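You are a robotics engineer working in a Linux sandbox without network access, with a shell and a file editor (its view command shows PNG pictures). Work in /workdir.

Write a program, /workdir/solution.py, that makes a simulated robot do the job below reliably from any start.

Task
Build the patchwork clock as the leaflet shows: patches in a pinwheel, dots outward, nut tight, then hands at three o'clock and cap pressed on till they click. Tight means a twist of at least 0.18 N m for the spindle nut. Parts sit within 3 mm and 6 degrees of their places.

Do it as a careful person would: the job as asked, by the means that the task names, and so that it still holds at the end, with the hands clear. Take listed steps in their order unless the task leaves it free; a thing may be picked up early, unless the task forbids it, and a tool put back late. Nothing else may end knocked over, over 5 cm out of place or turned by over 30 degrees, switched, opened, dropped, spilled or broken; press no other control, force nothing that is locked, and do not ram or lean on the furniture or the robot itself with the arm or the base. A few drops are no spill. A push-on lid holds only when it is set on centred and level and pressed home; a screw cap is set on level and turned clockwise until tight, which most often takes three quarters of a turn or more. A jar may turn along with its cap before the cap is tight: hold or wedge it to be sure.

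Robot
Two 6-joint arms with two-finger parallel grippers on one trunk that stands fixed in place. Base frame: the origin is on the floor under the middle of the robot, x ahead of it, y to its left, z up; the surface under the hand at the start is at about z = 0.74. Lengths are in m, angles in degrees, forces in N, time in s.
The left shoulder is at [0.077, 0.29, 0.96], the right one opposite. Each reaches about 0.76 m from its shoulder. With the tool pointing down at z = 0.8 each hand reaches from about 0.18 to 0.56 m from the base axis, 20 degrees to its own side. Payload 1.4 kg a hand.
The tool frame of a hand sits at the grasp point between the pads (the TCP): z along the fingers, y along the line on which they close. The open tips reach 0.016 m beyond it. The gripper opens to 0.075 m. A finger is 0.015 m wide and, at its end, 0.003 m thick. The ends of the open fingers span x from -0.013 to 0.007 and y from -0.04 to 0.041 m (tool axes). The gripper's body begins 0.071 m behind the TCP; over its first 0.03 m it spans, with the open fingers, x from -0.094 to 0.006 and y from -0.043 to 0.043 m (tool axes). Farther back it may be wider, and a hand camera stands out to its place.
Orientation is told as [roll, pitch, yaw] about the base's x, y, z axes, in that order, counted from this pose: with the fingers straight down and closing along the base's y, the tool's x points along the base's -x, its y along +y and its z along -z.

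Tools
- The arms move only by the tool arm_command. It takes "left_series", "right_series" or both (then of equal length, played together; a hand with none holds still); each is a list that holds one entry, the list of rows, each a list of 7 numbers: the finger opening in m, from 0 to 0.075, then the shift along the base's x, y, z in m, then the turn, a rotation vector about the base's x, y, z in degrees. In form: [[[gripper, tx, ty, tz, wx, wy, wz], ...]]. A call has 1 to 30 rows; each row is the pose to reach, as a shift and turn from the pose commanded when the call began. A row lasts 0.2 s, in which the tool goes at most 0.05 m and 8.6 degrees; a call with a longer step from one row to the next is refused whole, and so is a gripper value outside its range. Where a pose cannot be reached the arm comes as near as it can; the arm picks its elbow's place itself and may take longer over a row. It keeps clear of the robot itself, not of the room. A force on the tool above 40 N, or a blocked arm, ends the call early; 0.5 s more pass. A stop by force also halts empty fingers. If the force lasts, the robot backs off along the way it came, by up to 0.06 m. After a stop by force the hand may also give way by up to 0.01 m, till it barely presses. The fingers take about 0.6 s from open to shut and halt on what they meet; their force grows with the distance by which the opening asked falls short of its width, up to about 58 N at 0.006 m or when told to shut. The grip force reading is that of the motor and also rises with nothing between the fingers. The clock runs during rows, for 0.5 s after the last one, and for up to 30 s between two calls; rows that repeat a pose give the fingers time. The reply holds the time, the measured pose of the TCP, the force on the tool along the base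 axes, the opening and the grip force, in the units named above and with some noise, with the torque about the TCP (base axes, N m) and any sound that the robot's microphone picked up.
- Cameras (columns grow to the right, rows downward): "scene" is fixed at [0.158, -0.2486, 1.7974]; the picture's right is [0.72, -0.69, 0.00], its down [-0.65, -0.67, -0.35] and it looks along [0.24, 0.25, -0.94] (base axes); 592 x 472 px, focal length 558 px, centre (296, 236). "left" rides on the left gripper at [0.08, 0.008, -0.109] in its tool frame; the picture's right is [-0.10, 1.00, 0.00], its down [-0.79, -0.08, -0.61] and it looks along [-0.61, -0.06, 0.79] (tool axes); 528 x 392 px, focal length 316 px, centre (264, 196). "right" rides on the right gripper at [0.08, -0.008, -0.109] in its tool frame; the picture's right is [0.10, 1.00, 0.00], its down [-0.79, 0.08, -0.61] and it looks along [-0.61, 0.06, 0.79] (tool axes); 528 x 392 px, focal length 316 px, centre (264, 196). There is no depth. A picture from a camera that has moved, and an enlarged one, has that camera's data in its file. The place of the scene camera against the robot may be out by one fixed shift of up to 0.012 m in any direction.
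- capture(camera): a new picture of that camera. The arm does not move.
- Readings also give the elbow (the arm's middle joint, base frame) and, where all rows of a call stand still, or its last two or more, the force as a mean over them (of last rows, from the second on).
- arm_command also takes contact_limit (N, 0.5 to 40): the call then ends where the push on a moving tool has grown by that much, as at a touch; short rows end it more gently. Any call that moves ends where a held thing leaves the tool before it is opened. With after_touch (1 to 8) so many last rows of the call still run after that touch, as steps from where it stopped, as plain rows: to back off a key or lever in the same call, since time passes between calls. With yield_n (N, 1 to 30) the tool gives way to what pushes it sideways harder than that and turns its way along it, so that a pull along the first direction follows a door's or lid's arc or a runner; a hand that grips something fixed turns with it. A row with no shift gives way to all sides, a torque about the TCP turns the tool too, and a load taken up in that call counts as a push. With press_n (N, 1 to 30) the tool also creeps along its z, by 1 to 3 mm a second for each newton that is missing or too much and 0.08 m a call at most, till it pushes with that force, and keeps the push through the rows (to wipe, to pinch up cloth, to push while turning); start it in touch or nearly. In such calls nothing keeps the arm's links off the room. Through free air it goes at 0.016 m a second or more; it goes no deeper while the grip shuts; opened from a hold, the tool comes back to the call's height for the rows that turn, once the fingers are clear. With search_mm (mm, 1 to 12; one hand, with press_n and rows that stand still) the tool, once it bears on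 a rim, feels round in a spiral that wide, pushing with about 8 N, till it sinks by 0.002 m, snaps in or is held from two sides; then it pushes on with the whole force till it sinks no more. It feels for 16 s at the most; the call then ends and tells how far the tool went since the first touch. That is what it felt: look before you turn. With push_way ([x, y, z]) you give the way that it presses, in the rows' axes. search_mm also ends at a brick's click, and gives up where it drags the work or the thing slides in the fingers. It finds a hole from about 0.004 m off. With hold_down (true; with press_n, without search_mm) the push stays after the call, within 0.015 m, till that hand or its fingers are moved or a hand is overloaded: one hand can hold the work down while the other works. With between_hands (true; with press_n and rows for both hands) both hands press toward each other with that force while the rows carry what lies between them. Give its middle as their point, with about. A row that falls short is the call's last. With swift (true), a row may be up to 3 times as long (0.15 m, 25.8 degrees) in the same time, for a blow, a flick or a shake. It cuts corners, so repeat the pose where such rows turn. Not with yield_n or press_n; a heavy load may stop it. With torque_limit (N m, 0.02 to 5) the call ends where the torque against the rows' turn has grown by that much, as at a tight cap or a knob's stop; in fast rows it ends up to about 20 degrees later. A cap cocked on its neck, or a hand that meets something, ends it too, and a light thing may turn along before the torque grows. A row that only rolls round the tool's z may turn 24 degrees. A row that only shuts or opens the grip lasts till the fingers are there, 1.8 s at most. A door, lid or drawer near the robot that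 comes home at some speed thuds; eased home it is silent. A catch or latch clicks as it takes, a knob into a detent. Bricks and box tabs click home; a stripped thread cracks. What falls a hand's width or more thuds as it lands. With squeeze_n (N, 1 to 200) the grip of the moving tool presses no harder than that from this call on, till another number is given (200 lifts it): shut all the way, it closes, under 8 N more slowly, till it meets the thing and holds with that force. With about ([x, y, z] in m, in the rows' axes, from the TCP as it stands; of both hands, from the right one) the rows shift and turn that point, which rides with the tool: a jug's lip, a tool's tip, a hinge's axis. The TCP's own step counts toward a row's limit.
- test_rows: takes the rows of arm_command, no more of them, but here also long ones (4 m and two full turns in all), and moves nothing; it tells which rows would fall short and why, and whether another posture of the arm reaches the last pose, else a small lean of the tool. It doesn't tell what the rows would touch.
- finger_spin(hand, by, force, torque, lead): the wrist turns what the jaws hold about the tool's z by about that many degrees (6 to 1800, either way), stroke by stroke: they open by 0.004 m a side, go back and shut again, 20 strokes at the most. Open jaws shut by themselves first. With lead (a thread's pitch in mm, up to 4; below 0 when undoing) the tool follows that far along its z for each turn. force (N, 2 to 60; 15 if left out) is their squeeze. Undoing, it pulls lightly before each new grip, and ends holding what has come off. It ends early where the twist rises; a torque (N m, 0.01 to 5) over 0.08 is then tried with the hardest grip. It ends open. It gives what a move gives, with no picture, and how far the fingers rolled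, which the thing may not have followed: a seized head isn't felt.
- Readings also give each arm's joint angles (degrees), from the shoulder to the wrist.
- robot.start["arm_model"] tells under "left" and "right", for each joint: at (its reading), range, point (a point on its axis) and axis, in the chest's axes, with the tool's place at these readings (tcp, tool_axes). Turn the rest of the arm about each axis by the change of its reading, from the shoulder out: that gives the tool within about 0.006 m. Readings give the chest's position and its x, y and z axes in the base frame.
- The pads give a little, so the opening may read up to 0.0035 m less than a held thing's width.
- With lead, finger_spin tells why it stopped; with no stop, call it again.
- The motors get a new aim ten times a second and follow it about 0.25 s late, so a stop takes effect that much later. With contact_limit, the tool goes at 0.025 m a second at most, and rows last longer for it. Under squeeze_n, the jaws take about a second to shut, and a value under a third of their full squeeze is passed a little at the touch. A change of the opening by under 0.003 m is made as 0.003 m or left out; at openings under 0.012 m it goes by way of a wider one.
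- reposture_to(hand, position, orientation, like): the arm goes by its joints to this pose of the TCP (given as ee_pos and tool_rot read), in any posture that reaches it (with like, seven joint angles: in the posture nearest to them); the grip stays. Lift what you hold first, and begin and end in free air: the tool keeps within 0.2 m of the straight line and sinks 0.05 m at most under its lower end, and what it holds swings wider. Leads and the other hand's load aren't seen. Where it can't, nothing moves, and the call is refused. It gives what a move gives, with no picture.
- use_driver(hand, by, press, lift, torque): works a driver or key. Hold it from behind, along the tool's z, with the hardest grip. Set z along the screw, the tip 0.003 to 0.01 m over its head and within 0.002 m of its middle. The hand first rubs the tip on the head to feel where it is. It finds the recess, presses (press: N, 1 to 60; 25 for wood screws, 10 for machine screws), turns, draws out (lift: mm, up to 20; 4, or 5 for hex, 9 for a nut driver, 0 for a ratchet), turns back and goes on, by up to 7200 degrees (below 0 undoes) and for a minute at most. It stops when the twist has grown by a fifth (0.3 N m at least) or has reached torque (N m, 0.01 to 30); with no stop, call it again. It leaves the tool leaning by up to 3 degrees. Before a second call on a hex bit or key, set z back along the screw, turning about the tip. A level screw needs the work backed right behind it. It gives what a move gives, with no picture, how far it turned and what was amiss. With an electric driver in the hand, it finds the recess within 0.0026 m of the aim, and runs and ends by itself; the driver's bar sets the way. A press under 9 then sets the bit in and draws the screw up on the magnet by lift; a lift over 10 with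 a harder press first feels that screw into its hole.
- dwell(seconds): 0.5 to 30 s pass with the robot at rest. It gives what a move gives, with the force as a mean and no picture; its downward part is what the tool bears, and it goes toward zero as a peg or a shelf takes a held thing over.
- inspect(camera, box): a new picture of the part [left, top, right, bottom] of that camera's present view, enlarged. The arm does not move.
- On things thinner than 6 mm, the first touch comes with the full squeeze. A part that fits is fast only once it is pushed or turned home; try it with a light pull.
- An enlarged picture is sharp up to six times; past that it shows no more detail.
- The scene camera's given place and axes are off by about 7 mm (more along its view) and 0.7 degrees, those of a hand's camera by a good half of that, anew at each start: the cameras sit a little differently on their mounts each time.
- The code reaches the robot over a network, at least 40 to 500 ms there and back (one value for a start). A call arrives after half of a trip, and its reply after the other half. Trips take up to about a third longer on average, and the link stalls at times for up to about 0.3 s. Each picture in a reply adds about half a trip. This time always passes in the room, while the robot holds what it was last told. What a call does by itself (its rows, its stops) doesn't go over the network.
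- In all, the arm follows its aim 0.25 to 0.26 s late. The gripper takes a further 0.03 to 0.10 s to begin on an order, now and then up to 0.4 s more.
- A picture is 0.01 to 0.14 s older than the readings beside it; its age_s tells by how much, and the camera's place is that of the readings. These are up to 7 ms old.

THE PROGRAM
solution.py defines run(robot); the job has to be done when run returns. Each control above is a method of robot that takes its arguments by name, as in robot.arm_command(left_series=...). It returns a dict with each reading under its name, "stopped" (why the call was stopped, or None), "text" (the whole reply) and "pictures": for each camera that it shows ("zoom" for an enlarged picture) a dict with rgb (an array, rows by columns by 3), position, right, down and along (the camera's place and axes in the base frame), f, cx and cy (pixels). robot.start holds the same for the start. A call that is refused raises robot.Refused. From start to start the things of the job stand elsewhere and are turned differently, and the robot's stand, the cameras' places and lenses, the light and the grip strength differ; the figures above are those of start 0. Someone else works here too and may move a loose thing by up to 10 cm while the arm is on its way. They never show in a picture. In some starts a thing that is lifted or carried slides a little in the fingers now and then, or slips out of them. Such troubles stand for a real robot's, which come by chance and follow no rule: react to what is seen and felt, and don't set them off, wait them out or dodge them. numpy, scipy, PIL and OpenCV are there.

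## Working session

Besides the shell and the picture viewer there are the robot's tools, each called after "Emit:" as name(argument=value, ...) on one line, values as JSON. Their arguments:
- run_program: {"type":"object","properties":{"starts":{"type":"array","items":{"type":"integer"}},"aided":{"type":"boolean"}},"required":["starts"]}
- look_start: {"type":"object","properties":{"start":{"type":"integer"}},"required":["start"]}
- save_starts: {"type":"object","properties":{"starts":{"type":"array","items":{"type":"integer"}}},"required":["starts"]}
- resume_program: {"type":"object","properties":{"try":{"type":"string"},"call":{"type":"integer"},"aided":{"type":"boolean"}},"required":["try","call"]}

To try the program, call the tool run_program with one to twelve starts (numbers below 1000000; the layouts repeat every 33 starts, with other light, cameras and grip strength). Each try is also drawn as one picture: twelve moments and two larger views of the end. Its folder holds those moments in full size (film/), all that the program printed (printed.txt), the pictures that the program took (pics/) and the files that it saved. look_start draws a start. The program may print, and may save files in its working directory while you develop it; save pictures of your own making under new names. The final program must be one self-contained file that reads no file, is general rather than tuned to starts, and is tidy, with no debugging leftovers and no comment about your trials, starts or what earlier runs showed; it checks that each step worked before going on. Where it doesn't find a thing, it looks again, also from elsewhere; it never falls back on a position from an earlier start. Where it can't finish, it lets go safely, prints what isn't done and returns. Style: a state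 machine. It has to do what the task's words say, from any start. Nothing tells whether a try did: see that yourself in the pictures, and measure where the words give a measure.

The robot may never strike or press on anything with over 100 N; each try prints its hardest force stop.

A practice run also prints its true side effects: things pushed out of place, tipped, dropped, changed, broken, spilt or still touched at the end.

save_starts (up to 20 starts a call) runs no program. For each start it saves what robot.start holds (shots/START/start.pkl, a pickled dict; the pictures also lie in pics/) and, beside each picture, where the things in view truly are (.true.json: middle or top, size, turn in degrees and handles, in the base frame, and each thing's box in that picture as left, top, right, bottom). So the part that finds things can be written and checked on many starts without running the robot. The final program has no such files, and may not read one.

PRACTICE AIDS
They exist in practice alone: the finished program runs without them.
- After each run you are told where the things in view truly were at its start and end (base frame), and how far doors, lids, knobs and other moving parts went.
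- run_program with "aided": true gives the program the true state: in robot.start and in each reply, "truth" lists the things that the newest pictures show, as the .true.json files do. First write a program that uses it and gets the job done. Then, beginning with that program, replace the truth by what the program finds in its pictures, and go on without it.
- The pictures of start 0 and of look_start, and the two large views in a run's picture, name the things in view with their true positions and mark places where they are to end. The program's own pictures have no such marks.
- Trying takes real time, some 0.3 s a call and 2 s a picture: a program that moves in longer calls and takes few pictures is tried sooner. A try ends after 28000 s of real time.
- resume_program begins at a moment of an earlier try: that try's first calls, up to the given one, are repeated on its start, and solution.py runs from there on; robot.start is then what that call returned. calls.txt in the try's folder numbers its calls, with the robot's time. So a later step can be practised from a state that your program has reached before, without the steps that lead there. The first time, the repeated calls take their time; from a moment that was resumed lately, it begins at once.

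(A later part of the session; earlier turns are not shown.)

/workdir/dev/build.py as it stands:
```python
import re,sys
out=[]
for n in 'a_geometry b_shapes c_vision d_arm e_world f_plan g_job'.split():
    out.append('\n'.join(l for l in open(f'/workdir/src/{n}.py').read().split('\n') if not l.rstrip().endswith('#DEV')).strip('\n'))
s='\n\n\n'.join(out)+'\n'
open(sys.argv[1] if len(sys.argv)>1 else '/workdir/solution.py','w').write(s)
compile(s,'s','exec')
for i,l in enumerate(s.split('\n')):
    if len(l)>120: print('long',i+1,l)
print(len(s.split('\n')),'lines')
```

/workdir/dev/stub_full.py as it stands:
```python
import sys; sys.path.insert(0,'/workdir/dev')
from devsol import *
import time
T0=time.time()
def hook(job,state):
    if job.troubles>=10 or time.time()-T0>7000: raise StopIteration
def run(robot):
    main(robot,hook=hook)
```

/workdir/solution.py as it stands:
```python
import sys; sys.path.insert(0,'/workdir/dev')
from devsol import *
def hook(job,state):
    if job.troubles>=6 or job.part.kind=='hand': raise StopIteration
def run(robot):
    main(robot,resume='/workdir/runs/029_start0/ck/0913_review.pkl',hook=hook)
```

```bash
cd /workdir && cat src/g_job.py
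```

```text
from f_plan import *  #DEV


# ---------------------------------------------------------------- the job

ASTRAY, ASKEW, TRUE = range(3)
SQUEEZE = 50
MOST_ATTEMPTS = 12
MOST_TROUBLES = 50
MOST_STROKES = 45
STIFF_TWIST = 0.12
TIGHT_READING = 0.42  # N m; the reading holds up to 0.2 N m of the wrist's own friction
# Views are told by the camera's distance and the tool's swing, roll and pitch.
SEARCH_VIEWS = [(240, 0, 0, 0), (240, 0, 0, -20), (240, 55, 0, 0), (240, -55, 0, 0), (240, 0, 0, 40)]
REVIEW_VIEWS = [(240, 0, 0, -15), (240, 70, 0, -5), (240, -70, 0, -5)]
CALIBRATION_VIEWS = [(330, 0, 0, 0), (280, 55, 8, 10), (290, 80, -12, -5), (270, 5, 0, 25),
                     (280, -55, -8, 10), (290, -80, 12, -5)]


class Job:
    """A state machine: each state is a method that does one step and returns the next state."""

    def __init__(self, robot):
        self.robot, self.bench = robot, Bench()
        self.arms = [Arm(robot, "left"), Arm(robot, "right")]
        self.arm = self.arms[0]     # the arm at work; the other one is parked
        self.part = None            # the part whose turn it is
        self.choice = None          # what the planner chose for the present step
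        self.sighted = None         # the part's pose as the working arm sees it
        self.held = None            # the part's pose in the tool's frame while it is gripped
        self.depth_error = 0.0      # how much farther from the camera it is than it seems
        self.ledge = None           # the height over its seat that it is about to pass
        self.clock = None           # the clock's pose as the working arm saw it last
        self.face_checked = False   # whether all that goes under the nut has been seen in place
        self.misses = self.troubles = self.strokes = 0

    def run(self, state):
        while state:
            checkpoint(self, state)  #DEV
            try:
                state = state()
            except (Trouble, self.robot.Refused) as trouble:
                note("TROUBLE", trouble)  #DEV
                print(f"While in state '{state.__name__}': {trouble}")
                self.troubles += 1
                state = self.recover if self.troubles < MOST_TROUBLES + 5 else self.report

    # Moving about

    def use(self, arm):
        """Parks the other arm if it was at work."""
        if self.arm is not arm:
            self.travel(self.arm.rest)
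        self.arm = arm

    def arm_for(self, place):
        return self.arm if self.arm.side * place[1] > -40 else self.arms[int(place[1] < 0)]

    def rising(self, q):
        """Joint angles from q upward until the gripper and its load clear everything on the table."""
        arm, path = self.arm, [q]
        corners = gripper_corners(arm.width)
        if self.held is not None:
            corners = np.r_[corners, apply(self.held, self.part.shape.corners)]
        for _ in range(20):
            tool = arm.tool_at(path[-1])
            points = apply(tool, corners)
            apart = 0 if self.bench.clock is None else norm((points - self.bench.clock[:3, 3])[:, :2], axis=1)
            lack = (np.interp(apart, (130, 200), (TABLE + 112, TABLE + 65)) - points[:, 2]).max()
            if lack < 2:
                break
            rise = min(lack, 20)
            q = arm.joints_for(shifted(tool, rise * Z))
            if q is None:
                q = path[-1] + np.eye(6)[1] * rise / jacobian(arm.side, path[-1], tool[:3, 3])[2, 1]
            path.append(q)
        return path

    def rise(self):
        path = self.rising(self.arm.q)[1:]
        if path:
            self.arm.glide(path)

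    def travel(self, goal):
        if goal is None:
            raise Trouble("a pose is out of reach")
        up, down = self.rising(self.arm.q), self.rising(goal)
        across = [self.rising(q)[-1] for q in self.arm.spaced(up[-1], down[-1:], 34, 6)]
        self.arm.glide(up[1:] + across + down[-2::-1], 38)
        self.arm.synchronise()

    def steer(self, measure, tolerance, tries=14):
        """Corrects the arm until measure() gives a point and an error within the tolerance."""
        tolerance = np.array(tolerance, float)
        for ease in np.linspace(-0.6, 3.3, tries).clip(1):
            point, error = measure()
            note("  steer", error)  #DEV
            if (np.abs(error) < ease * tolerance).all():
                return
            self.arm.correct(point, error, tolerance)
        raise Trouble(f"the {self.arm.name} arm does not get to where it should")

    def tip_error(self, goal):
        """The point between the fingertips, and its step to where it is at a pose of the tool."""
        return self.arm.tips, step_between(self.arm.tool @ pose(p=TIPS), goal @ pose(p=TIPS))

    def steer_on_clock(self, goal, tolerance):
        """Takes the tool by sight to a pose in the clock's frame."""
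        def measure():
            self.see_clock()
            return self.tip_error(self.clock @ goal)

        self.steer(measure, tolerance)

    def look_at(self, arm, target, *how):
        q = viewpoint(arm, np.array(target, float), *how)
        if q is not None:
            self.use(arm)
            if self.held is None:
                arm.opening = WIDE_OPEN
            self.travel(q)
        return q is not None

    def let_go(self, opening, way):
        self.arm.open_to(opening)
        self.held = None
        self.arm.line_to(shifted(self.arm.tool, way), 6, free=False)

    # Seeing at close range

    def see_held(self, slack=1.0):
        """Checks that the part is still in the fingers, and notes how it sits there."""
        arm, part = self.arm, self.part
        if arm.width < width_across(part, inv(self.held)) - 7:
            raise Trouble(f"the {part.name} is not in the fingers")
        part.last_seen = arm.tool[:3, 3]
        fit = self.bench.close_look(arm, part, arm.tool @ self.held, slack + 0.5)
        pivot = pose(p=apply(self.held, part.hub))
        for swing in (20, -20, 40, -40, 60, -60, 80, -80):
            if fit.score < 0.45:
                T = arm.tool @ pivot @ pose(ry(swing)) @ inv(pivot) @ self.held
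                fit = better(fit, followed(fit.view, part.shape, T, 8, (6, 10)))
        note("  held", fit.score, fit.share_seen, step_between(self.held, arm.mount @ fit.T), "w", arm.width)  #DEV
        if fit.score < 0.35:
            raise Trouble(f"the {part.name} does not sit in the fingers as it should")
        held = part.turned_like(arm.mount @ fit.T, self.held)
        if part.shape.bladed and not fit.shows_blade:
            note("  blade unseen")  #DEV
            held = held @ pose(rz(yaw_of(inv(held) @ self.held)))
        sight, slip = arm.mount[:3, :3] @ unit(fit.T[:3, 3]), apply(held, part.hub) - apply(self.held, part.hub)
        believable = math.inf if slack > 1 else 0.15 + 2 * norm(np.cross(sight, slip))
        self.held = shifted(held, sight * (np.clip(slip @ sight, -believable, believable) - slip @ sight))

    def see_clock(self):
        """Notes the clock's pose as the working arm's camera sees it now."""
        view = self.arm.look()
        if self.held is not None:
            view.gripper = view.gripper + self.part.shape.hulls(inv(self.arm.mount) @ self.held)
        fit = self.bench.track_clock(view)
        if not fit:
            self.bench.clock_lost = True
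            raise Trouble("the clock is not where it was")
        self.clock = fit.in_room

    def see_seated(self, part, seat):
        """Looks at a seat; gives the part's fit there and how well it sits."""
        fit, into_clock = self.bench.close_look(self.arm, part, self.clock @ seat, 4), inv(self.clock)
        keep("seated " + part.name, view=fit.view, T=fit.T, clock=self.clock, seat=seat)  #DEV
        T = part.turned_like(into_clock @ fit.in_room, seat)
        there = max(fit.score, fit.body_score) > 0.4 and part.sits(T, seat, apply(into_clock, self.arm.camera[:3, 3]))
        # The nut drags the square round a little, so until then the square has to be the truer.
        most_turn = 2.5 if part.kind == "square" and not self.strokes else 5
        true = fit.score > 0.4 and abs(yaw_of(inv(seat) @ T)) < most_turn
        note("RESULT", part.name, there and true, fit.score, fit.share_seen, step_between(seat, T))  #DEV
        return fit, (TRUE if true else ASKEW) if there else ASTRAY

    def locked(self, part):
        """Whether a part cannot be set right any more: it has clicked on, lies under the nut or gives no more."""
        return part.fastenings > (0 if part.kind in SNAPPING else 2) or part.kind == "square" and self.strokes > 0

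    def see_nut(self):
        """The height of the nut on the spindle."""
        part = self.part
        T = self.clock @ pose(p=Z * np.clip(part.T[2, 3] - self.clock[2, 3], 19, 27))
        fit = self.bench.close_look(self.arm, part, T, 6)
        if fit.score < 0.35:
            raise Trouble("the nut is not on the spindle")
        seen, eye = apply(inv(self.clock), np.array([fit.in_room[:3, 3], self.arm.camera[:3, 3]]))
        sight = seen - eye
        height = seen[2] - sight[2] * (seen[:2] @ sight[:2]) / (sight[:2] @ sight[:2])
        note("  nut", fit.score, seen, height, tilt_of(inv(self.clock) @ fit.in_room), "clock", self.clock[:3, 3], yaw_of(self.clock))  #DEV
        part.lies_at(self.clock @ pose(p=height * Z))
        return height

    def unconfirmed(self, seats):
        """Looks at the clock from several sides; gives those of some parts that have to be seated anew."""
        grades = {part: ASKEW if part.fastenings > 2 else ASTRAY for part in seats}
        for arm, how in itertools.product(sorted(self.arms, key=lambda arm: arm is not self.arm), REVIEW_VIEWS):
            doubtful = [part for part in seats if grades[part] < TRUE]
            if doubtful and self.look_at(arm, self.bench.clock[:3, 3] + 20 * Z, *how):
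                self.see_clock()
                grades.update({part: max(grades[part], self.see_seated(part, seats[part])[1]) for part in doubtful})
        for part in seats:
            part.askew = grades[part] == ASKEW and self.locked(part)
        return [part for part in seats if grades[part] < TRUE and not part.askew]

    def seek_clock(self, arm):
        places = [] if self.bench.clock is None else [self.bench.clock[:2, 3]]
        places += itertools.product((450, 570, 330), (50, 200, -100))
        for swing, place in itertools.product((0, 40), places):
            if self.look_at(arm, (*place, CLOCK_FLOOR), 350, swing) and self.bench.find_clock(arm.look()):
                return
        raise Trouble("the clock is nowhere to be seen")

    def as_mapped(self, T):
        """A pose that is seen on the clock, freed of the arm's own error."""
        return self.bench.clock @ inv(self.clock) @ T

    def seat_error(self):
        """The step of the held part's foot to its seat, in the clock's frame."""
        foot = pose(p=Z * self.part.foot)
        here = inv(self.clock) @ shifted(self.arm.tool @ self.held, self.depth_error * self.sight())
        return step_between(here @ foot, self.part.turned_like(self.choice.T, here) @ foot)

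    def foot(self):
        return apply(self.arm.tool @ self.held, Z * self.part.foot)

    def finger_gap(self):
        """How far the fingertips are above the square and the patches."""
        return apply(inv(self.clock) @ self.arm.tool, gripper_corners(self.arm.width))[:, 2].min() - FACE_TOP

    def sight(self):
        return unit(self.foot() - self.arm.camera[:3, 3])

    # States: getting to know the bench

    def begin(self):
        for arm in self.arms:
            arm.synchronise()
            arm.glide([arm.rest])
        return self.calibrate

    def calibrate(self):
        """Learns each camera's mount from its fingers, and the joints' offsets from views of the clock."""
        bench, sightings = self.bench, []
        for arm in self.arms:
            self.seek_clock(arm)
            nominal, tips = inv(arm.mount), []
            for how in CALIBRATION_VIEWS:
                if self.look_at(arm, bench.clock[:3, 3], *how):
                    view = arm.look()
                    clock = bench.find_clock(view)
                    if clock:
                        bench.note_tab(clock)
                        sightings.append((arm, arm.q, clock.T))
                    view.blockers = []
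                    fingers = Fit(view, fingers_shape(arm.width), nominal, 8, (6, 0.2))
                    if fingers.score > 0.6:
                        tips.append(fingers.T[:3, 3])
                        arm.mount = inv(pose(nominal[:3, :3], np.median(tips, axis=0)))
            note("mount", len(tips), np.median(tips, axis=0) - nominal[:3, 3], np.std(tips, axis=0))  #DEV
        misfit = fit_offsets(self.arms, sightings)
        quarters = bench.tab_votes.argmax()
        arm, q, T = sightings[-1]
        bench.clock = levelled(arm.tool_at(q) @ arm.mount @ T) @ pose(rz(90 * quarters))
        bench.tab_votes = np.roll(bench.tab_votes, -quarters)
        note("calibrated", len(sightings), misfit, bench.tab_votes, bench.clock[:3, 3], yaw_of(bench.clock))  #DEV
        if misfit > 14 + 3 * self.troubles or bench.tab_votes[0] < bench.tab_votes[1:].max() + 1:
            raise Trouble("the views of the clock do not agree")
        return self.survey

    def survey(self):
        """Maps the boards and the parts on either side of the clock."""
        bench = self.bench
        for arm, ahead in itertools.product(reversed(self.arms), (70, -120, -20)):
            if self.look_at(arm, bench.clock[:3, 3] + (ahead, 230 * arm.side, -20), 340):
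                bench.note_boards(arm.look())
        bench.map_boards()
        for (arm, board), ahead in itertools.product(zip(self.arms, bench.slabs), (-20, -125, 60)):
            if self.look_at(arm, board.T[:3, 3] + ahead * X, 320):
                bench.scan(arm)
        dump_world(self)  #DEV
        return self.choose

    # States: taking a part

    def choose(self):
        """Takes up the leaflet's next step."""
        self.part = part = next((part for part in self.bench.parts if part.seat is None), None)
        self.part = part = next((p for p in self.bench.parts if p.seat is None and p.kind not in TR["skip"]), None)  #DEV
        if part is None or part.kind == "nut" and not self.face_checked:
            return self.review
        part.attempts += 1
        note("PART", part.name, part.attempts)  #DEV
        if part.attempts > MOST_ATTEMPTS or self.troubles > MOST_TROUBLES:
            return self.finish
        return self.find if part.T is None else self.verify

    def find(self):
        """Searches the table for the part, beginning where it was last known to be."""
        part, bench = self.part, self.bench
        last = part.last_seen
        if last is None:
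            last = bench.slabs[{"patch": 0, "hand": 2}.get(part.kind, 1)].T[:3, 3]
        grid = np.array(list(itertools.product((230, 360, 490, 620), (-450, -280, -100, 100, 280, 450))))
< truncated lines 306-402 >
... = inv(arm.tool) @ self.sighted
        closing = held[:3, :3] @ part.across(grasp[:3, 1])
        centred = turn_onto(closing, Y) @ held[:3, :3]
        self.held = pose(centred, apply(held, part.hub) * (1, 0, 1) - centred @ part.hub)
        self.depth_error, self.misses = 0.0, 0
        part.lose()
        arm.grip(SQUEEZE)
        if threaded:
            self.choice = replace(self.choice, T=part.seats[0])
            self.see_held(4)
            self.see_clock()
            return self.align
        part.fastenings = 0
        arm.line_to(shifted(arm.tool, 0.8 * rise), free=False)
        self.see_held(4)
        part.failed_grasps.pop()
        return self.carry

    def carry(self):
        """Decides from the way the part sits in the fingers whether it can go to its seat."""
        planner, grasp = Planner(self.bench, self.arms, self.part), inv(self.held)
        seating, detour = planner.seating(self.arm, grasp), RELAY_COST * (1 + self.part.relays)
        seating.cost += planner.unfitness(grasp)
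        tell_choice(self, "seating", seating, None)  #DEV
        if seating.cost > (planner.seatable[0][0] if planner.seatable else 0) + detour:
            self.choice = planner.staging(self.arm, grasp)
            tell_choice(self, "staging", self.choice, None)  #DEV
            if min(self.choice.cost, seating.cost) == math.inf:
                self.choice = planner.righting(self.arm, grasp)
                tell_choice(self, "righting", self.choice, None)  #DEV
            if self.choice.cost + detour < seating.cost:
                return self.set_down
        if seating.cost == math.inf:
            raise Trouble(f"there is nowhere to put the {self.part.name}")
        self.choice = seating
        return self.bring

    def set_down(self):
        """Sets the part on the table, to be taken again in a better way."""
        arm, part, place = self.arm, self.part, self.choice.T
        tool = place @ inv(self.held)
        tool[2, 3] += max(0, TABLE + 0.5 - apply(tool, gripper_corners(arm.width))[:, 2].min())
        rise = way_out(tool)
        self.travel(arm.joints_for(shifted(tool, rise)))
        if arm.width < width_across(part, inv(self.held)) - 7:
            raise Trouble(f"the {part.name} is not in the fingers")
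        part.last_seen = tool[:3, 3]
        arm.line_to(shifted(tool, 10 * Z), 8, free=False)
        arm.line_to(shifted(tool, -7 * Z), 3, free=False)
        landed = arm.tool @ self.held
        note("set down", step_between(place, landed), arm.force)  #DEV
        self.let_go(self.choice.opening, rise)
        if tilt_of(place) < 1:
            part.lies_at(pose(rz(yaw_of(landed)), (*landed[:2, 3], place[2, 3])))
        part.relays += 1
        return self.choose

    # States: putting it in its place

    def bring(self):
        """Carries the part to a pose over its seat, clear of the spindle."""
        hover = self.bench.clock @ self.part.above(self.choice.T) @ inv(self.held)
        self.travel(self.arm.joints_for(hover))
        self.see_held(4)
        self.see_clock()
        change = step_between(hover, self.bench.clock @ self.part.above(self.choice.T) @ inv(self.held))
        if norm(change[:3]) > 15 or norm(change[3:]) > 7:
            raise Trouble(f"the clock has moved, or the {self.part.name} has slid in the fingers")
        self.see_held(1.2)
        return self.align

    def align(self):
        """Steers the part by sight to just above the next ledge that it has to pass."""
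        arm, part, seat = self.arm, self.part, self.choice.T
        hover, eased, caught, before = 1.5, 0.0, 0, math.inf
        hunch = rz(137 * self.misses) @ X * 0.5 * math.sqrt(max(self.misses - 2, 0))
        for _ in range(40):
            error = self.seat_error()
            self.ledge, play = part.next_ledge(-error[2])
            gap, drift = -error[2] - self.ledge, arm.sinking(self.foot()) @ self.clock[:3, :3] * (1, 1, 0)

            def way_to(gap):
                lead = drift * min(gap + play - 0.3, hover + 1.5)
                return error[:3] + (part.above(seat, self.ledge + gap) - seat)[:3, 3] - lead + hunch

            aside, far = norm(way_to(gap)), max(gap - hover - 1.5, 0)
            note("  seat", error, "ledge", self.ledge, "gap", gap, "aside", aside, "F", arm.force)  #DEV
            if norm(error[3:5]) > 9:
                raise Trouble(f"the {part.name} has turned in the fingers")
            if gap < -PASSED:
                return self.lower
            allowed = 0.25 + play / 3 + eased + 0.15 * far
            aligned = aside < allowed and np.abs(error[3:]).max() < 1.1 + allowed
            if aligned and not far or part.kind == "nut" and -error[2] < part.ledges[-1][0] - 0.7:
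                return self.insert
            eased += 0.04 * (not far)
            caught, before = (caught + 1) * (abs(aside - before) < 0.1 * aside), aside
            if caught > 1 and not far:
                hover = min(max(hover, gap) + 0.6, 3.5)
            error[:3] = way_to(max(0.3 * gap if aligned else gap + 1.2 * (caught > 0 and far > 0), hover))
            slack, tilt = 0.6 * allowed, 0.7 if gap > 6 else 1.2
            arm.correct(self.foot(), (error.reshape(2, 3) @ self.clock[:3, :3].T).ravel(),
                        np.array([slack, slack, 0.9 + far / 6, tilt, tilt, 0.8]), gap > 0.5 and caught < 2)
            if caught or gap < 0.5:
                self.see_held()
            self.see_clock()
        raise Trouble(f"the {part.name} does not come into line with its seat")

    def insert(self):
        """Lets the part sink past the ledge; if it lands on it, that tells the error of its seen depth."""
        part, gap = self.part, -self.seat_error()[2] - self.ledge
        if self.arm.sink(self.foot(), max(gap, 1), 2) < gap + PASSED + 0.7:
            self.arm.sink(self.foot(), 0, 5 if part.on_spindle else 3)
        self.see_held()
        self.see_clock()
        gap = -self.seat_error()[2] - self.ledge
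        note("  insert", self.seat_error(), "gap", gap, "depth", self.depth_error, "sight", self.sight() @ self.bench.clock[:3, :3])  #DEV
        if part.kind == "nut" and self.ledge + gap < part.ledges[-1][0] + (1 if self.misses else -0.6):
            return self.screw
        if gap > -PASSED:
            self.misses += 1
            self.depth_error -= 0.7 * np.clip(gap, -2, 2) / self.sight()[2] * part.on_spindle
            if self.misses > 9:
                raise Trouble(f"the {part.name} does not go in")
        return self.align

    def lower(self):
        """Slides the part down its pocket or its step of the spindle, turning it true."""
        part, before, clock = self.part, math.inf, self.clock
        low_enough = 3.5 if part.kind in FASTENED else 0.8
        for _ in range(8):
            error = self.seat_error()
            note("  lower", error)  #DEV
            height, turn_needed = -error[2], error[5]
            dragging = norm(step_between(clock, self.clock)) > 7
            stuck = self.arm.clicked and part.shape.bladed or part.fastenings or dragging
            if stuck or (height < low_enough or height > before - 0.4) and abs(turn_needed) < 1.2:
                break
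            self.arm.correct(self.foot(), np.r_[-self.clock[:3, 2] * max(height - 4, 0), 0, 0, turn_needed],
                             np.array([0.3, 0.3, 0.5, 1, 1, 0.8]), False)
            self.arm.sink(self.foot(), 1, 4)
            self.see_held()
            self.see_clock()
            before = height
        return {"nut": self.screw, "hand": self.click, "cap": self.click}.get(part.kind, self.release)

    def tamp(self):
        """Presses and rubs a strip that has tipped up between the patches home, with the shut fingers."""
        arm, hover = self.choice.arm, shifted(self.choice.T, 20 * Z)
        if arm is None:
            raise Trouble(f"the {self.part.name} is out of reach")
        self.use(arm)
        arm.opening = self.choice.opening
        self.travel(arm.joints_for(self.bench.clock @ hover))
        self.steer_on_clock(hover, (3, 3, 4, 3, 3, 4))
        self.steer_on_clock(self.choice.T, (2, 2, 2.5, 3, 3, 4))
        arm.sink(arm.tips, 8, 4)
        oval = at_height(circle(1, 12) * (13, 5), 0) @ rz(yaw_of(self.part.T)).T
        circuit = [arm.joints_for(shifted(arm.tool, step)) for step in oval]
        arm.bear_along([q for q in 2 * circuit if q is not None] + [arm.q], arm.tips, 4)
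        self.part.fastenings += 1
        self.rise()
        return self.choose

    def screw(self):
        """Turns the nut by one stroke of the wrist, or until it grows stiff."""
        arm, hub = self.arm, apply(self.arm.tool @ self.held, self.part.hub)
        self.strokes += 1
        note("  finger gap", self.finger_gap())  #DEV
        if self.finger_gap() < 2.5:
            return self.regrip
        try:
            arm.bear_along(arm.circling(hub, 6, 40) or [arm.q], hub, 4, torque_limit=STIFF_TWIST)
        except Stopped:
            note("stroke stopped", self.strokes, arm.q, arm.torque)  #DEV
            return self.tighten
        note("stroke", self.strokes, arm.q, "lag", arm.aim - arm.q, arm.force, arm.torque, "w", arm.width, "dp", apply(arm.tool @ self.held, self.part.hub) - hub)  #DEV
        return self.regrip

    def regrip(self):
        """Lets go of the nut, turns the wrist back and takes hold again by sight."""
        part = self.part
        if self.held is not None:
            part.lies_at(self.arm.tool @ self.held)
            self.let_go(50, 10 * Z)
        if self.strokes > MOST_STROKES:
            return self.finish
        self.choice = min((longest_stroke(arm, part, part.T[:3, 3]) for arm in self.arms),
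                          key=lambda choice: choice.cost + 4 * (choice.arm is not self.arm))
        arm, grasp = self.choice.arm, self.choice.T
        if arm is None:
            raise Trouble("the nut is out of reach")
        self.use(arm)
        arm.opening = self.choice.opening
        self.travel(arm.joints_for(shifted(grasp, part.T[:3, 3] + STROKE_HOVER * Z)))
        self.see_clock()
        height = self.see_nut()
        goal = pose(rz(-yaw_of(self.clock)), height * Z) @ grasp
        arm.line_to(self.clock @ goal, 6, free=False)
        self.steer_on_clock(goal, (1.2, 1.2, 0.9, 2.5, 2.5, 6))
        self.held, self.choice.T = inv(arm.tool) @ self.clock @ pose(p=height * Z), part.seats[0]
        self.held[1, 3] = self.depth_error = 0.0
        part.lose()
        arm.grip(SQUEEZE)
        return self.screw

    def tighten(self):
        """Turns the nut on in small steps, bearing down so that the clock stays put, until the twist is enough."""
        arm, hub = self.arm, apply(self.arm.tool @ self.held, self.part.hub)
        twists = []
        for q in arm.circling(hub, 2, 30):
            arm.bear_along([q], hub, 11)
            twists.append(arm.twist)
            if self.finger_gap() < 0.3:
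                break
            note("  tighten", arm.q[5], arm.twist, "lag", arm.aim - arm.q, arm.force, "w", arm.width, "gap", self.finger_gap())  #DEV
            if arm.twist > TIGHT_READING + 0.08 or np.greater(twists, TIGHT_READING).sum() > 2:
                self.part.fastenings += 1
                return self.release
            if len(twists) > 9 and max(twists[-4:]) < 2 * STIFF_TWIST:
                return self.screw
        return self.regrip

    def click(self):
        """Presses harder and harder until the part is heard to snap on."""
        for force in (10, 18, 25, 31):
            if not self.arm.clicked:
                self.arm.sink(self.foot(), 1, force)
                note("  click", force, self.arm.clicked, self.seat_error())  #DEV
        return self.release

    def release(self):
        """Lets go, and checks from above that the part sits in its place."""
        arm, part = self.arm, self.part
        part.fastenings += arm.clicked and part.kind in SNAPPING
        left_at = inv(self.clock) @ arm.tool @ self.held
        self.let_go(self.choice.opening, 20 * Z)
        self.rise()
        arm.open_to(WIDE_OPEN)
        self.see_clock()
        fit, grade = self.see_seated(part, self.choice.T)
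        if grade == TRUE and (part.fastenings or part.kind not in FASTENED):
            part.seat = self.choice.T
            return self.choose
        fit = max(fit, self.bench.close_look(arm, part, self.clock @ left_at, 4), key=by_score)
        if max(fit.score, fit.body_score) > 0.45 or part.fastenings:
            part.lies_at(self.as_mapped(fit.in_room), 1.0 if part.fastenings else fit.score + 0.25)
        return self.choose

    # States: troubles and the end

    def recover(self):
        """Brings the arm clear after a step has failed, and picks up the work again."""
        arm, part, bench = self.arm, self.part, self.bench
        if not bench.slabs:
            return self.calibrate if self.troubles < 8 else self.finish
        if self.held is not None and arm.width < 1:
            self.held = None
            arm.open_to(self.choice.opening)
        if self.held is not None and bench.threaded(part, arm.tool @ self.held):
            return self.release
        self.rise()
        if bench.clock_lost:
            self.seek_clock(arm)
        if self.held is None:
            if part is not None and part.seat is None:
                part.lose()
            return self.choose
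        part.attempts += 1
        try:
            self.see_held(8)
            if part.attempts % 4 and self.troubles < MOST_TROUBLES:
                return self.carry
        except Trouble:
            self.held = pose(self.held[:3, :3], TIPS - self.held[:3, :3] @ part.hub)
        self.choice = Planner(bench, self.arms, part).righting(arm, inv(self.held))
        return self.set_down if self.choice.arm else self.finish

    def review(self):
        """Checks every seated part once more, before the nut and at the end; loose ones are seated anew."""
        bench = self.bench
        astray = self.unconfirmed({part: part.seat for part in bench.parts if part.seat is not None})
        for part in astray:
            part.lies_at(bench.clock @ part.seat)
        self.face_checked = not astray
        return self.choose if self.part else self.finish

    def finish(self):
        """Parks the arm, after laying on the table anything that it still holds."""
        arm = self.arm
        self.travel(arm.rest)
        if self.held is not None:
            points = np.r_[gripper_corners(arm.width), apply(self.held, self.part.shape.corners)]
            height = apply(arm.tool, points)[:, 2].min() - TABLE
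            arm.line_to(shifted(arm.tool, -height * Z), 8, free=False)
            self.let_go(WIDE_OPEN, height * Z)
        return self.report

    def report(self):
        undone = [part.name for part in self.bench.parts if part.seat is None or part.askew]
        print("Not done: " + ", ".join(undone) + "." if undone else "The clock is built.")


def run(robot):
    job = Job(robot)
    job.run(job.begin)
```

```bash
cd /workdir && sed -n 304,404p src/g_job.py; python3 dev/build.py
```

```text
            last = bench.slabs[{"patch": 0, "hand": 2}.get(part.kind, 1)].T[:3, 3]
        grid = np.array(list(itertools.product((230, 360, 490, 620), (-450, -280, -100, 100, 280, 450))))
        grid = grid[np.argsort(norm(grid - last[:2], axis=1))]
        looks = [(last[:2], how) for how in SEARCH_VIEWS]
        looks += [(place, (300, swing)) for swing in (0, 45) for place in grid]
        for place, how in looks:
            if self.look_at(self.arm_for(place), (*place, TABLE + 10), *how):
                bench.scan(self.arm, part)
                if part.T is not None:
                    return self.verify
        print(f"The {part.name} is nowhere to be seen.")
        return self.finish

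    def verify(self):
        """Looks from other sides at a part whose sighting is doubtful."""
        part = self.part
        for how in SEARCH_VIEWS:
            place = apply(part.T, part.shape.middle)
            if part.belief < FAIR and self.look_at(self.arm_for(place), place, *how):
                self.bench.identify(self.arm, place, [part], True)
        part.belief = max(part.belief, FAIR)
        return self.plan

    def plan(self):
        part, bench = self.part, self.bench
        seat = bench.seat_near(part)
        if seat is not None and not self.unconfirmed({part: seat}):
            part.T, part.seat = None, seat
            return self.choose
        if seat is not None and part.kind == "strip" and bench.seated("patch"):
            self.choice = Planner(bench, self.arms, part).tamping(seat)
            return self.tamp
        if part.kind == "nut" and bench.threaded(part, part.T) and part.T[2, 3] < bench.clock[2, 3] + 36:
            return self.regrip
        self.choice = Planner(bench, self.arms, part).first_grasp()
        tell_choice(self, "plan", self.choice, part.T)  #DEV
        if self.choice.arm is None:
            bench.doubt(part)
            raise Trouble(f"there is no way to take the {part.name}")
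        return self.approach

    def approach(self):
        """Hovers over the part and checks that it, and what lies round it, are where they were."""
        part, bench, choice = self.part, self.bench, self.choice
        arm, planned, tool = choice.arm, part.T, part.T @ choice.T
        self.use(arm)
        arm.opening = choice.opening if bench.over_clock(planned[:3, 3], 30) else WIDE_OPEN
        part.failed_grasps.append((arm.name, choice.T))
        self.travel(arm.joints_for(shifted(tool, way_out(tool))))
        fit = bench.close_look(arm, part, planned, 14, (6, 6))
        fit = right_way_up(fit) if part.shape.bladed else fit
        if fit.score < 0.45 or fit.body_score < 0.3:
            bench.doubt(part)
            bench.scan(arm, part)
            self.rise()
            return self.choose
        self.sighted, threaded = part.turned_like(fit.in_room, planned), bench.threaded(part, planned)
        if bench.over_clock(planned[:3, 3]):
            self.see_clock()
            part.lies_at(bench.rested(part, self.as_mapped(self.sighted)))
        else:
            bench.recheck_round(arm, part, self.sighted)
        change = step_between(planned, part.T)
        crowding, _ = Planner(bench, self.arms, part).room(part.T @ choice.T, width_across(part, choice.T),
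                                                           way_out(tool))
        note("approach", fit.score, change, step_between(part.T, self.sighted), crowding)  #DEV
        moved_off = norm(change[:3]) > 10 or norm(change[3:]) > 12 or threaded != bench.threaded(part, part.T)
        if moved_off or crowding > choice.cost + 2:
            self.rise()
            return self.choose
        return self.pick

    def pick(self):
        """Lowers the open fingers round the part by sight, grips it and lifts it."""
        arm, part, grasp = self.arm, self.part, self.choice.T
        rise, R, threaded = way_out(part.T @ grasp), part.T[:3, :3], self.bench.threaded(part, part.T)
        hub = apply(self.sighted, part.hub)

        def goal(share):
            lying = rz(yaw_of(self.sighted @ inv(part.T))) @ R
            return shifted(pose(lying, apply(self.sighted, part.hub) - lying @ part.hub) @ grasp, rise * share)

        def measure(share):
            fit = self.bench.close_look(arm, part, self.sighted, 2, (2, 1.5))
            if fit.score < 0.5:
                fit = self.bench.close_look(arm, part, self.sighted, 9 if share else 4)
            if fit.score > 0.4 and norm(apply(fit.in_room, part.hub) - hub) < 14:
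                self.sighted = part.turned_like(fit.in_room, part.T)
            elif share:
                raise Trouble(f"the {part.name} is not where it was")
            return self.tip_error(goal(share))

        above = (apply(part.T, part.body)[:, 2].max() - apply(part.T @ grasp, 16 * Z)[2] + 7) / rise[2]
        arm.opening = self.choice.opening
        arm.line_to(goal(above))
        self.steer(lambda: measure(above), (1.5, 1.5, 3, 2, 2, 2))
        arm.line_to(goal(0.08), 6, free=False)
        self.steer(lambda: measure(0), (1, 1, 0.9, 2.5, 2.5, 1.5))
        held = inv(arm.tool) @ self.sighted
        closing = held[:3, :3] @ part.across(grasp[:3, 1])
        centred = turn_onto(closing, Y) @ held[:3, :3]
2424 lines
```

```bash
cd /workdir && du -sh runs/* | sort -h | tail -30; rm -rf runs/034_start19 runs/034_start20 runs/034_start21 runs/034_start22 runs/034_start23 runs/034_start25 runs/034_start27 runs/034_start29 runs/034_start30; df -h . | tail -1
```

```text
268M	runs/031_start61
280M	runs/032_start36
303M	runs/037_start26
322M	runs/031_start36
629M	runs/031_start69
650M	runs/032_start69
701M	runs/029_start12
714M	runs/029_start3
722M	runs/029_start6
740M	runs/029_start2
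744M	runs/034_start29
756M	runs/029_start16
757M	runs/029_start7
758M	runs/029_start8
763M	runs/034_start23
766M	runs/029_start4
781M	runs/029_start5
791M	runs/034_start27
792M	runs/029_start14
816M	runs/034_start19
817M	runs/029_start1
820M	runs/034_start20
848M	runs/034_start22
880M	runs/034_start21
905M	runs/029_start0
908M	runs/034_start30
918M	runs/034_start25
979M	runs/034_start28
1.1G	runs/034_start31
1.2G	runs/034_start26
/dev/vda        252G   19G   63G  24% /
```

Emit:
run_program(starts=[102,131,127,123,100,101], aided=false)

```text
start 102: the program ran to its end; ended at 1869 s after 1569 calls; force stops 0; side effects: none; picture: runs/040_start102/film.png
truly, at the start (base frame, m): clock board middle [0.504, 0.044, 0.782], turned -99.0 degrees; clock patch middle [0.415, 0.215, 0.758], turned 0.0 degrees; clock patch middle [0.415, 0.315, 0.758], turned -90.0 degrees; clock patch middle [0.561, 0.211, 0.758], turned -113.0 degrees; clock patch middle [0.496, 0.34, 0.758], turned -106.0 degrees; hour strip middle [0.566, -0.09, 0.753], turned 48.0 degrees; hour strip middle [0.55, -0.152, 0.753], turned -90.0 degrees; hour strip middle [0.55, -0.208, 0.753], turned -90.0 degrees; hour strip middle [0.576, -0.257, 0.753], turned -97.0 degrees; centre square middle [0.475, -0.134, 0.755], turned -40.0 degrees; spindle nut middle [0.46, -0.18, 0.75], turned 180.0 degrees; hour hand middle [0.416, -0.108, 0.754], turned 45.0 degrees; minute hand middle [0.355, -0.235, 0.745], turned 93.0 degrees; spindle cap middle [0.46, -0.25, 0.752], turned 180.0 degrees; patch board middle [0.465, 0.265, 0.743], turned -90.0 degrees; clock parts board middle [0.48, -0.18, 0.746], turned -90.0 degrees
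truly, at the end (base frame, m): clock board middle [0.506, 0.047, 0.782], turned -99.0 degrees; clock patch middle [0.54, 0.082, 0.776], turned -99.0 degrees; clock patch middle [0.527, 0.002, 0.776], turned 171.0 degrees; clock patch middle [0.448, 0.014, 0.776], turned 81.0 degrees; clock patch middle [0.46, 0.094, 0.776], turned -9.0 degrees; hour strip middle [0.487, 0.008, 0.771], turned 171.0 degrees; hour strip middle [0.454, 0.054, 0.771], turned 81.0 degrees; hour strip middle [0.533, 0.042, 0.771], turned -99.0 degrees; hour strip middle [0.5, 0.088, 0.771], turned -9.0 degrees; centre square middle [0.493, 0.048, 0.779], turned 81.0 degrees; spindle nut middle [0.494, 0.048, 0.792], turned 145.0 degrees; hour hand middle [0.491, 0.03, 0.803], turned -98.0 degrees; minute hand middle [0.523, 0.044, 0.813], turned -99.0 degrees; spindle cap middle [0.494, 0.048, 0.825], turned 146.0 degrees; patch board middle [0.465, 0.265, 0.743], turned -90.0 degrees; clock parts board middle [0.48, -0.18, 0.746], turned -90.0 degrees
The clock is built.

start 131: the program ran to its end; ended at 2122 s after 1429 calls; force stops 0; side effects: none; picture: runs/040_start131/film.png
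truly, at the start (base frame, m): clock board middle [0.474, 0.096, 0.782], turned -91.0 degrees; clock patch middle [0.373, 0.25, 0.758], turned 78.0 degrees; clock patch middle [0.429, 0.435, 0.755], turned -23.0 degrees; clock patch middle [0.596, 0.292, 0.752], turned 2.0 degrees; clock patch middle [0.547, 0.39, 0.758], turned -91.0 degrees; hour strip middle [0.526, -0.041, 0.753], turned 82.0 degrees; hour strip middle [0.522, -0.097, 0.753], turned -59.0 degrees; hour strip middle [0.535, -0.169, 0.753], turned 96.0 degrees; hour strip middle [0.553, -0.206, 0.753], turned -88.0 degrees; centre square middle [0.455, -0.199, 0.755], turned -68.0 degrees; spindle nut middle [0.46, -0.125, 0.75], turned -178.0 degrees; hour hand middle [0.377, -0.071, 0.757], turned -153.0 degrees; minute hand middle [0.282, -0.16, 0.744], turned -135.0 degrees; spindle cap middle [0.498, -0.228, 0.752], turned 109.0 degrees; patch board middle [0.449, 0.316, 0.743], turned -95.0 degrees; clock parts board middle [0.48, -0.124, 0.746], turned -88.0 degrees
truly, at the end (base frame, m): clock board middle [0.473, 0.096, 0.782], turned -92.0 degrees; clock patch middle [0.502, 0.136, 0.776], turned -92.0 degrees; clock patch middle [0.5, 0.055, 0.776], turned 178.0 degrees; clock patch middle [0.419, 0.057, 0.776], turned 88.0 degrees; clock patch middle [0.421, 0.138, 0.776], turned -2.0 degrees; hour strip middle [0.46, 0.056, 0.771], turned 179.0 degrees; hour strip middle [0.42, 0.098, 0.771], turned 88.0 degrees; hour strip middle [0.501, 0.095, 0.771], turned -91.0 degrees; hour strip middle [0.462, 0.137, 0.771], turned -2.0 degrees; centre square middle [0.461, 0.096, 0.779], turned -2.0 degrees; spindle nut middle [0.461, 0.096, 0.792], turned -132.0 degrees; hour hand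 middle [0.46, 0.078, 0.803], turned -92.0 degrees; minute hand middle [0.491, 0.096, 0.813], turned -91.0 degrees; spindle cap middle [0.461, 0.096, 0.825], turned 142.0 degrees; patch board middle [0.449, 0.316, 0.743], turned -95.0 degrees; clock parts board middle [0.48, -0.124, 0.746], turned -88.0 degrees
The clock is built.

start 127: the program ran to its end; ended at 2194 s after 1350 calls; force stops 0; side effects: none; picture: runs/040_start127/film.png
truly, at the start (base frame, m): clock board middle [0.507, 0.1, 0.782], turned -90.0 degrees; clock patch middle [0.472, 0.297, 0.758], turned -169.0 degrees; clock patch middle [0.48, 0.441, 0.755], turned -120.0 degrees; clock patch middle [0.631, 0.244, 0.755], turned -118.0 degrees; clock patch middle [0.603, 0.353, 0.758], turned -111.0 degrees; hour strip middle [0.561, -0.023, 0.753], turned 140.0 degrees; hour strip middle [0.6, -0.102, 0.753], turned -90.0 degrees; hour strip middle [0.6, -0.158, 0.753], turned -90.0 degrees; hour strip middle [0.6, -0.214, 0.753], turned -90.0 degrees; centre square middle [0.46, -0.027, 0.755], turned -155.0 degrees; spindle nut middle [0.513, -0.157, 0.75], turned -94.0 degrees; hour hand middle [0.412, -0.094, 0.75], turned -81.0 degrees; minute hand middle [0.298, -0.209, 0.744], turned -175.0 degrees; spindle cap middle [0.521, -0.234, 0.752], turned -170.0 degrees; patch board middle [0.515, 0.322, 0.743], turned -90.0 degrees; clock parts board middle [0.53, -0.13, 0.746], turned -90.0 degrees
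truly, at the end (base frame, m): clock board middle [0.504, 0.1, 0.782], turned -90.0 degrees; clock patch middle [0.533, 0.141, 0.776], turned -90.0 degrees; clock patch middle [0.533, 0.06, 0.776], turned -180.0 degrees; clock patch middle [0.451, 0.06, 0.776], turned 90.0 degrees; clock patch middle [0.451, 0.141, 0.776], turned 0.0 degrees; hour strip middle [0.492, 0.06, 0.771], turned -180.0 degrees; hour strip middle [0.452, 0.101, 0.771], turned 90.0 degrees; hour strip middle [0.533, 0.101, 0.771], turned -90.0 degrees; hour strip middle [0.492, 0.141, 0.771], turned 0.0 degrees; centre square middle [0.492, 0.101, 0.779], turned -91.0 degrees; spindle nut middle [0.492, 0.1, 0.792], turned -70.0 degrees; hour hand middle [0.492, 0.082, 0.803], turned -90.0 degrees; minute hand middle [0.522, 0.1, 0.813], turned -90.0 degrees; spindle cap middle [0.492, 0.1, 0.825], turned -85.0 degrees; patch board middle [0.515, 0.322, 0.743], turned -90.0 degrees; clock parts board middle [0.53, -0.13, 0.746], turned -90.0 degrees
The clock is built.

start 123: the program ran to its end; ended at 1792 s after 1387 calls; force stops 0; side effects: none; picture: runs/040_start123/film.png
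truly, at the start (base frame, m): clock board middle [0.544, 0.046, 0.782], turned -89.0 degrees; clock patch middle [0.452, 0.197, 0.758], turned -128.0 degrees; clock patch middle [0.478, 0.439, 0.752], turned 162.0 degrees; clock patch middle [0.625, 0.311, 0.756], turned 164.0 degrees; clock patch middle [0.536, 0.337, 0.758], turned -16.0 degrees; hour strip middle [0.593, -0.086, 0.753], turned 157.0 degrees; hour strip middle [0.6, -0.152, 0.753], turned -90.0 degrees; hour strip middle [0.6, -0.208, 0.753], turned -90.0 degrees; hour strip middle [0.559, -0.283, 0.753], turned 167.0 degrees; centre square middle [0.481, -0.09, 0.755], turned 73.0 degrees; spindle nut middle [0.518, -0.144, 0.75], turned 174.0 degrees; hour hand middle [0.435, -0.114, 0.757], turned -90.0 degrees; minute hand middle [0.467, -0.21, 0.75], turned 2.0 degrees; spindle cap middle [0.51, -0.25, 0.752], turned 180.0 degrees; clock parts board middle [0.53, -0.18, 0.746], turned -90.0 degrees; patch board middle [0.515, 0.265, 0.743], turned -90.0 degrees
truly, at the end (base frame, m): clock board middle [0.54, 0.049, 0.782], turned -86.0 degrees; clock patch middle [0.566, 0.092, 0.776], turned -86.0 degrees; clock patch middle [0.571, 0.011, 0.776], turned -176.0 degrees; clock patch middle [0.49, 0.005, 0.776], turned 94.0 degrees; clock patch middle [0.484, 0.086, 0.776], turned 4.0 degrees; hour strip middle [0.53, 0.008, 0.771], turned -176.0 degrees; hour strip middle [0.525, 0.089, 0.771], turned 4.0 degrees; hour strip middle [0.568, 0.051, 0.771], turned -86.0 degrees; hour strip middle [0.487, 0.045, 0.771], turned 94.0 degrees; centre square middle [0.528, 0.049, 0.779], turned 94.0 degrees; spindle nut middle [0.528, 0.048, 0.792], turned -171.0 degrees; hour hand middle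 [0.529, 0.03, 0.803], turned -86.0 degrees; minute hand middle [0.558, 0.05, 0.813], turned -86.0 degrees; spindle cap middle [0.528, 0.048, 0.825], turned -102.0 degrees; patch board middle [0.515, 0.265, 0.743], turned -90.0 degrees; clock parts board middle [0.53, -0.18, 0.746], turned -90.0 degrees
While in state 'align': a straight move is out of reach
The clock is built.

start 100: the program ran to its end; ended at 1582 s after 1239 calls; force stops 0; side effects: none; picture: runs/040_start100/film.png
truly, at the start (base frame, m): clock board middle [0.443, -0.009, 0.782], turned -89.0 degrees; clock patch middle [0.357, 0.148, 0.756], turned 98.0 degrees; clock patch middle [0.36, 0.234, 0.757], turned -36.0 degrees; clock patch middle [0.574, 0.178, 0.756], turned -179.0 degrees; clock patch middle [0.576, 0.283, 0.756], turned 41.0 degrees; hour strip middle [0.562, -0.136, 0.753], turned -87.0 degrees; hour strip middle [0.55, -0.202, 0.753], turned -90.0 degrees; hour strip middle [0.558, -0.284, 0.753], turned 58.0 degrees; hour strip middle [0.476, -0.258, 0.753], turned -86.0 degrees; centre square middle [0.423, -0.128, 0.755], turned 49.0 degrees; spindle nut middle [0.458, -0.204, 0.75], turned 125.0 degrees; hour hand middle [0.381, -0.182, 0.757], turned 166.0 degrees; minute hand middle [0.28, -0.267, 0.744], turned -141.0 degrees; spindle cap middle [0.499, -0.336, 0.752], turned -34.0 degrees; clock parts board middle [0.48, -0.23, 0.746], turned -90.0 degrees; patch board middle [0.465, 0.215, 0.743], turned -90.0 degrees
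truly, at the end (base frame, m): clock board middle [0.442, -0.01, 0.782], turned -89.0 degrees; clock patch middle [0.47, 0.031, 0.776], turned -90.0 degrees; clock patch middle [0.471, -0.05, 0.776], turned -180.0 degrees; clock patch middle [0.39, -0.051, 0.776], turned 91.0 degrees; clock patch middle [0.389, 0.03, 0.776], turned 1.0 degrees; hour strip middle [0.43, 0.03, 0.771], turned 1.0 degrees; hour strip middle [0.47, -0.01, 0.771], turned -89.0 degrees; hour strip middle [0.39, -0.01, 0.771], turned 90.0 degrees; hour strip middle [0.43, -0.051, 0.771], turned -180.0 degrees; centre square middle [0.431, -0.01, 0.779], turned 180.0 degrees; spindle nut middle [0.43, -0.01, 0.792], turned 156.0 degrees; hour hand middle [0.43, -0.029, 0.803], turned -89.0 degrees; minute hand middle [0.46, -0.01, 0.813], turned -89.0 degrees; spindle cap middle [0.43, -0.01, 0.825], turned 18.0 degrees; clock parts board middle [0.48, -0.23, 0.746], turned -90.0 degrees; patch board middle [0.465, 0.215, 0.743], turned -90.0 degrees
The clock is built.

start 101: the program ran to its end; ended at 2066 s after 1295 calls; force stops 0; side effects: none; picture: runs/040_start101/film.png
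truly, at the start (base frame, m): clock board middle [0.457, 0.05, 0.782], turned -90.0 degrees; clock patch middle [0.378, 0.178, 0.758], turned 12.0 degrees; clock patch middle [0.386, 0.313, 0.758], turned -45.0 degrees; clock patch middle [0.556, 0.25, 0.758], turned -147.0 degrees; clock patch middle [0.496, 0.343, 0.758], turned -60.0 degrees; hour strip middle [0.534, -0.095, 0.753], turned 0.0 degrees; hour strip middle [0.55, -0.152, 0.753], turned -90.0 degrees; hour strip middle [0.55, -0.208, 0.753], turned -90.0 degrees; hour strip middle [0.584, -0.28, 0.753], turned 19.0 degrees; centre square middle [0.478, -0.106, 0.755], turned 73.0 degrees; spindle nut middle [0.46, -0.18, 0.75], turned 180.0 degrees; hour hand middle [0.419, -0.124, 0.75], turned -87.0 degrees; minute hand middle [0.231, -0.169, 0.744], turned -3.0 degrees; spindle cap middle [0.435, -0.266, 0.752], turned -72.0 degrees; patch board middle [0.465, 0.265, 0.743], turned -90.0 degrees; clock parts board middle [0.48, -0.18, 0.746], turned -90.0 degrees
truly, at the end (base frame, m): clock board middle [0.456, 0.049, 0.782], turned -90.0 degrees; clock patch middle [0.484, 0.09, 0.776], turned -90.0 degrees; clock patch middle [0.484, 0.009, 0.776], turned -180.0 degrees; clock patch middle [0.403, 0.009, 0.776], turned 90.0 degrees; clock patch middle [0.403, 0.09, 0.776], turned 0.0 degrees; hour strip middle [0.403, 0.05, 0.771], turned 90.0 degrees; hour strip middle [0.444, 0.09, 0.771], turned 0.0 degrees; hour strip middle [0.484, 0.049, 0.771], turned -90.0 degrees; hour strip middle [0.443, 0.009, 0.771], turned 180.0 degrees; centre square middle [0.444, 0.05, 0.779], turned 89.0 degrees; spindle nut middle [0.444, 0.049, 0.792], turned -161.0 degrees; hour hand middle [0.444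, 0.031, 0.803], turned -90.0 degrees; minute hand middle [0.474, 0.049, 0.813], turned -90.0 degrees; spindle cap middle [0.444, 0.049, 0.825], turned -93.0 degrees; patch board middle [0.465, 0.265, 0.743], turned -90.0 degrees; clock parts board middle [0.48, -0.18, 0.746], turned -90.0 degrees
While in state 'bring': the left arm was stopped: stopped in row 14 (left hand): the held thing left the tool; the commanded pose is now the measured one
The clock is built.
```

View /workdir/runs/040_start123/film.png

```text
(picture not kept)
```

```bash
cd /workdir && cp solution.py dev/built_v1.py && ls runs/040_start123 | head -20; du -sh runs/040*; cat runs/040_start123/printed.txt; tail -5 runs/040_start123/calls.txt
```

```text
calls.txt
film
film.png
pics
printed.txt
solution.py
186M	runs/040_start100
150M	runs/040_start101
195M	runs/040_start102
182M	runs/040_start123
197M	runs/040_start127
181M	runs/040_start131
While in state 'align': a straight move is out of reach
The clock is built.
1383 1783.1 s capture
1384 1785.5 s inspect
1385 1786.0 s inspect
1386 1791.5 s arm_command
1387 1792.3 s reposture_to
```

```bash
cd /workdir && rm -rf runs/029_* runs/031_* runs/032_* && cp dev/stub_full.py solution.py && df -h . | tail -1
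```

```text
/dev/vda        252G  7.4G   74G  10% /
```

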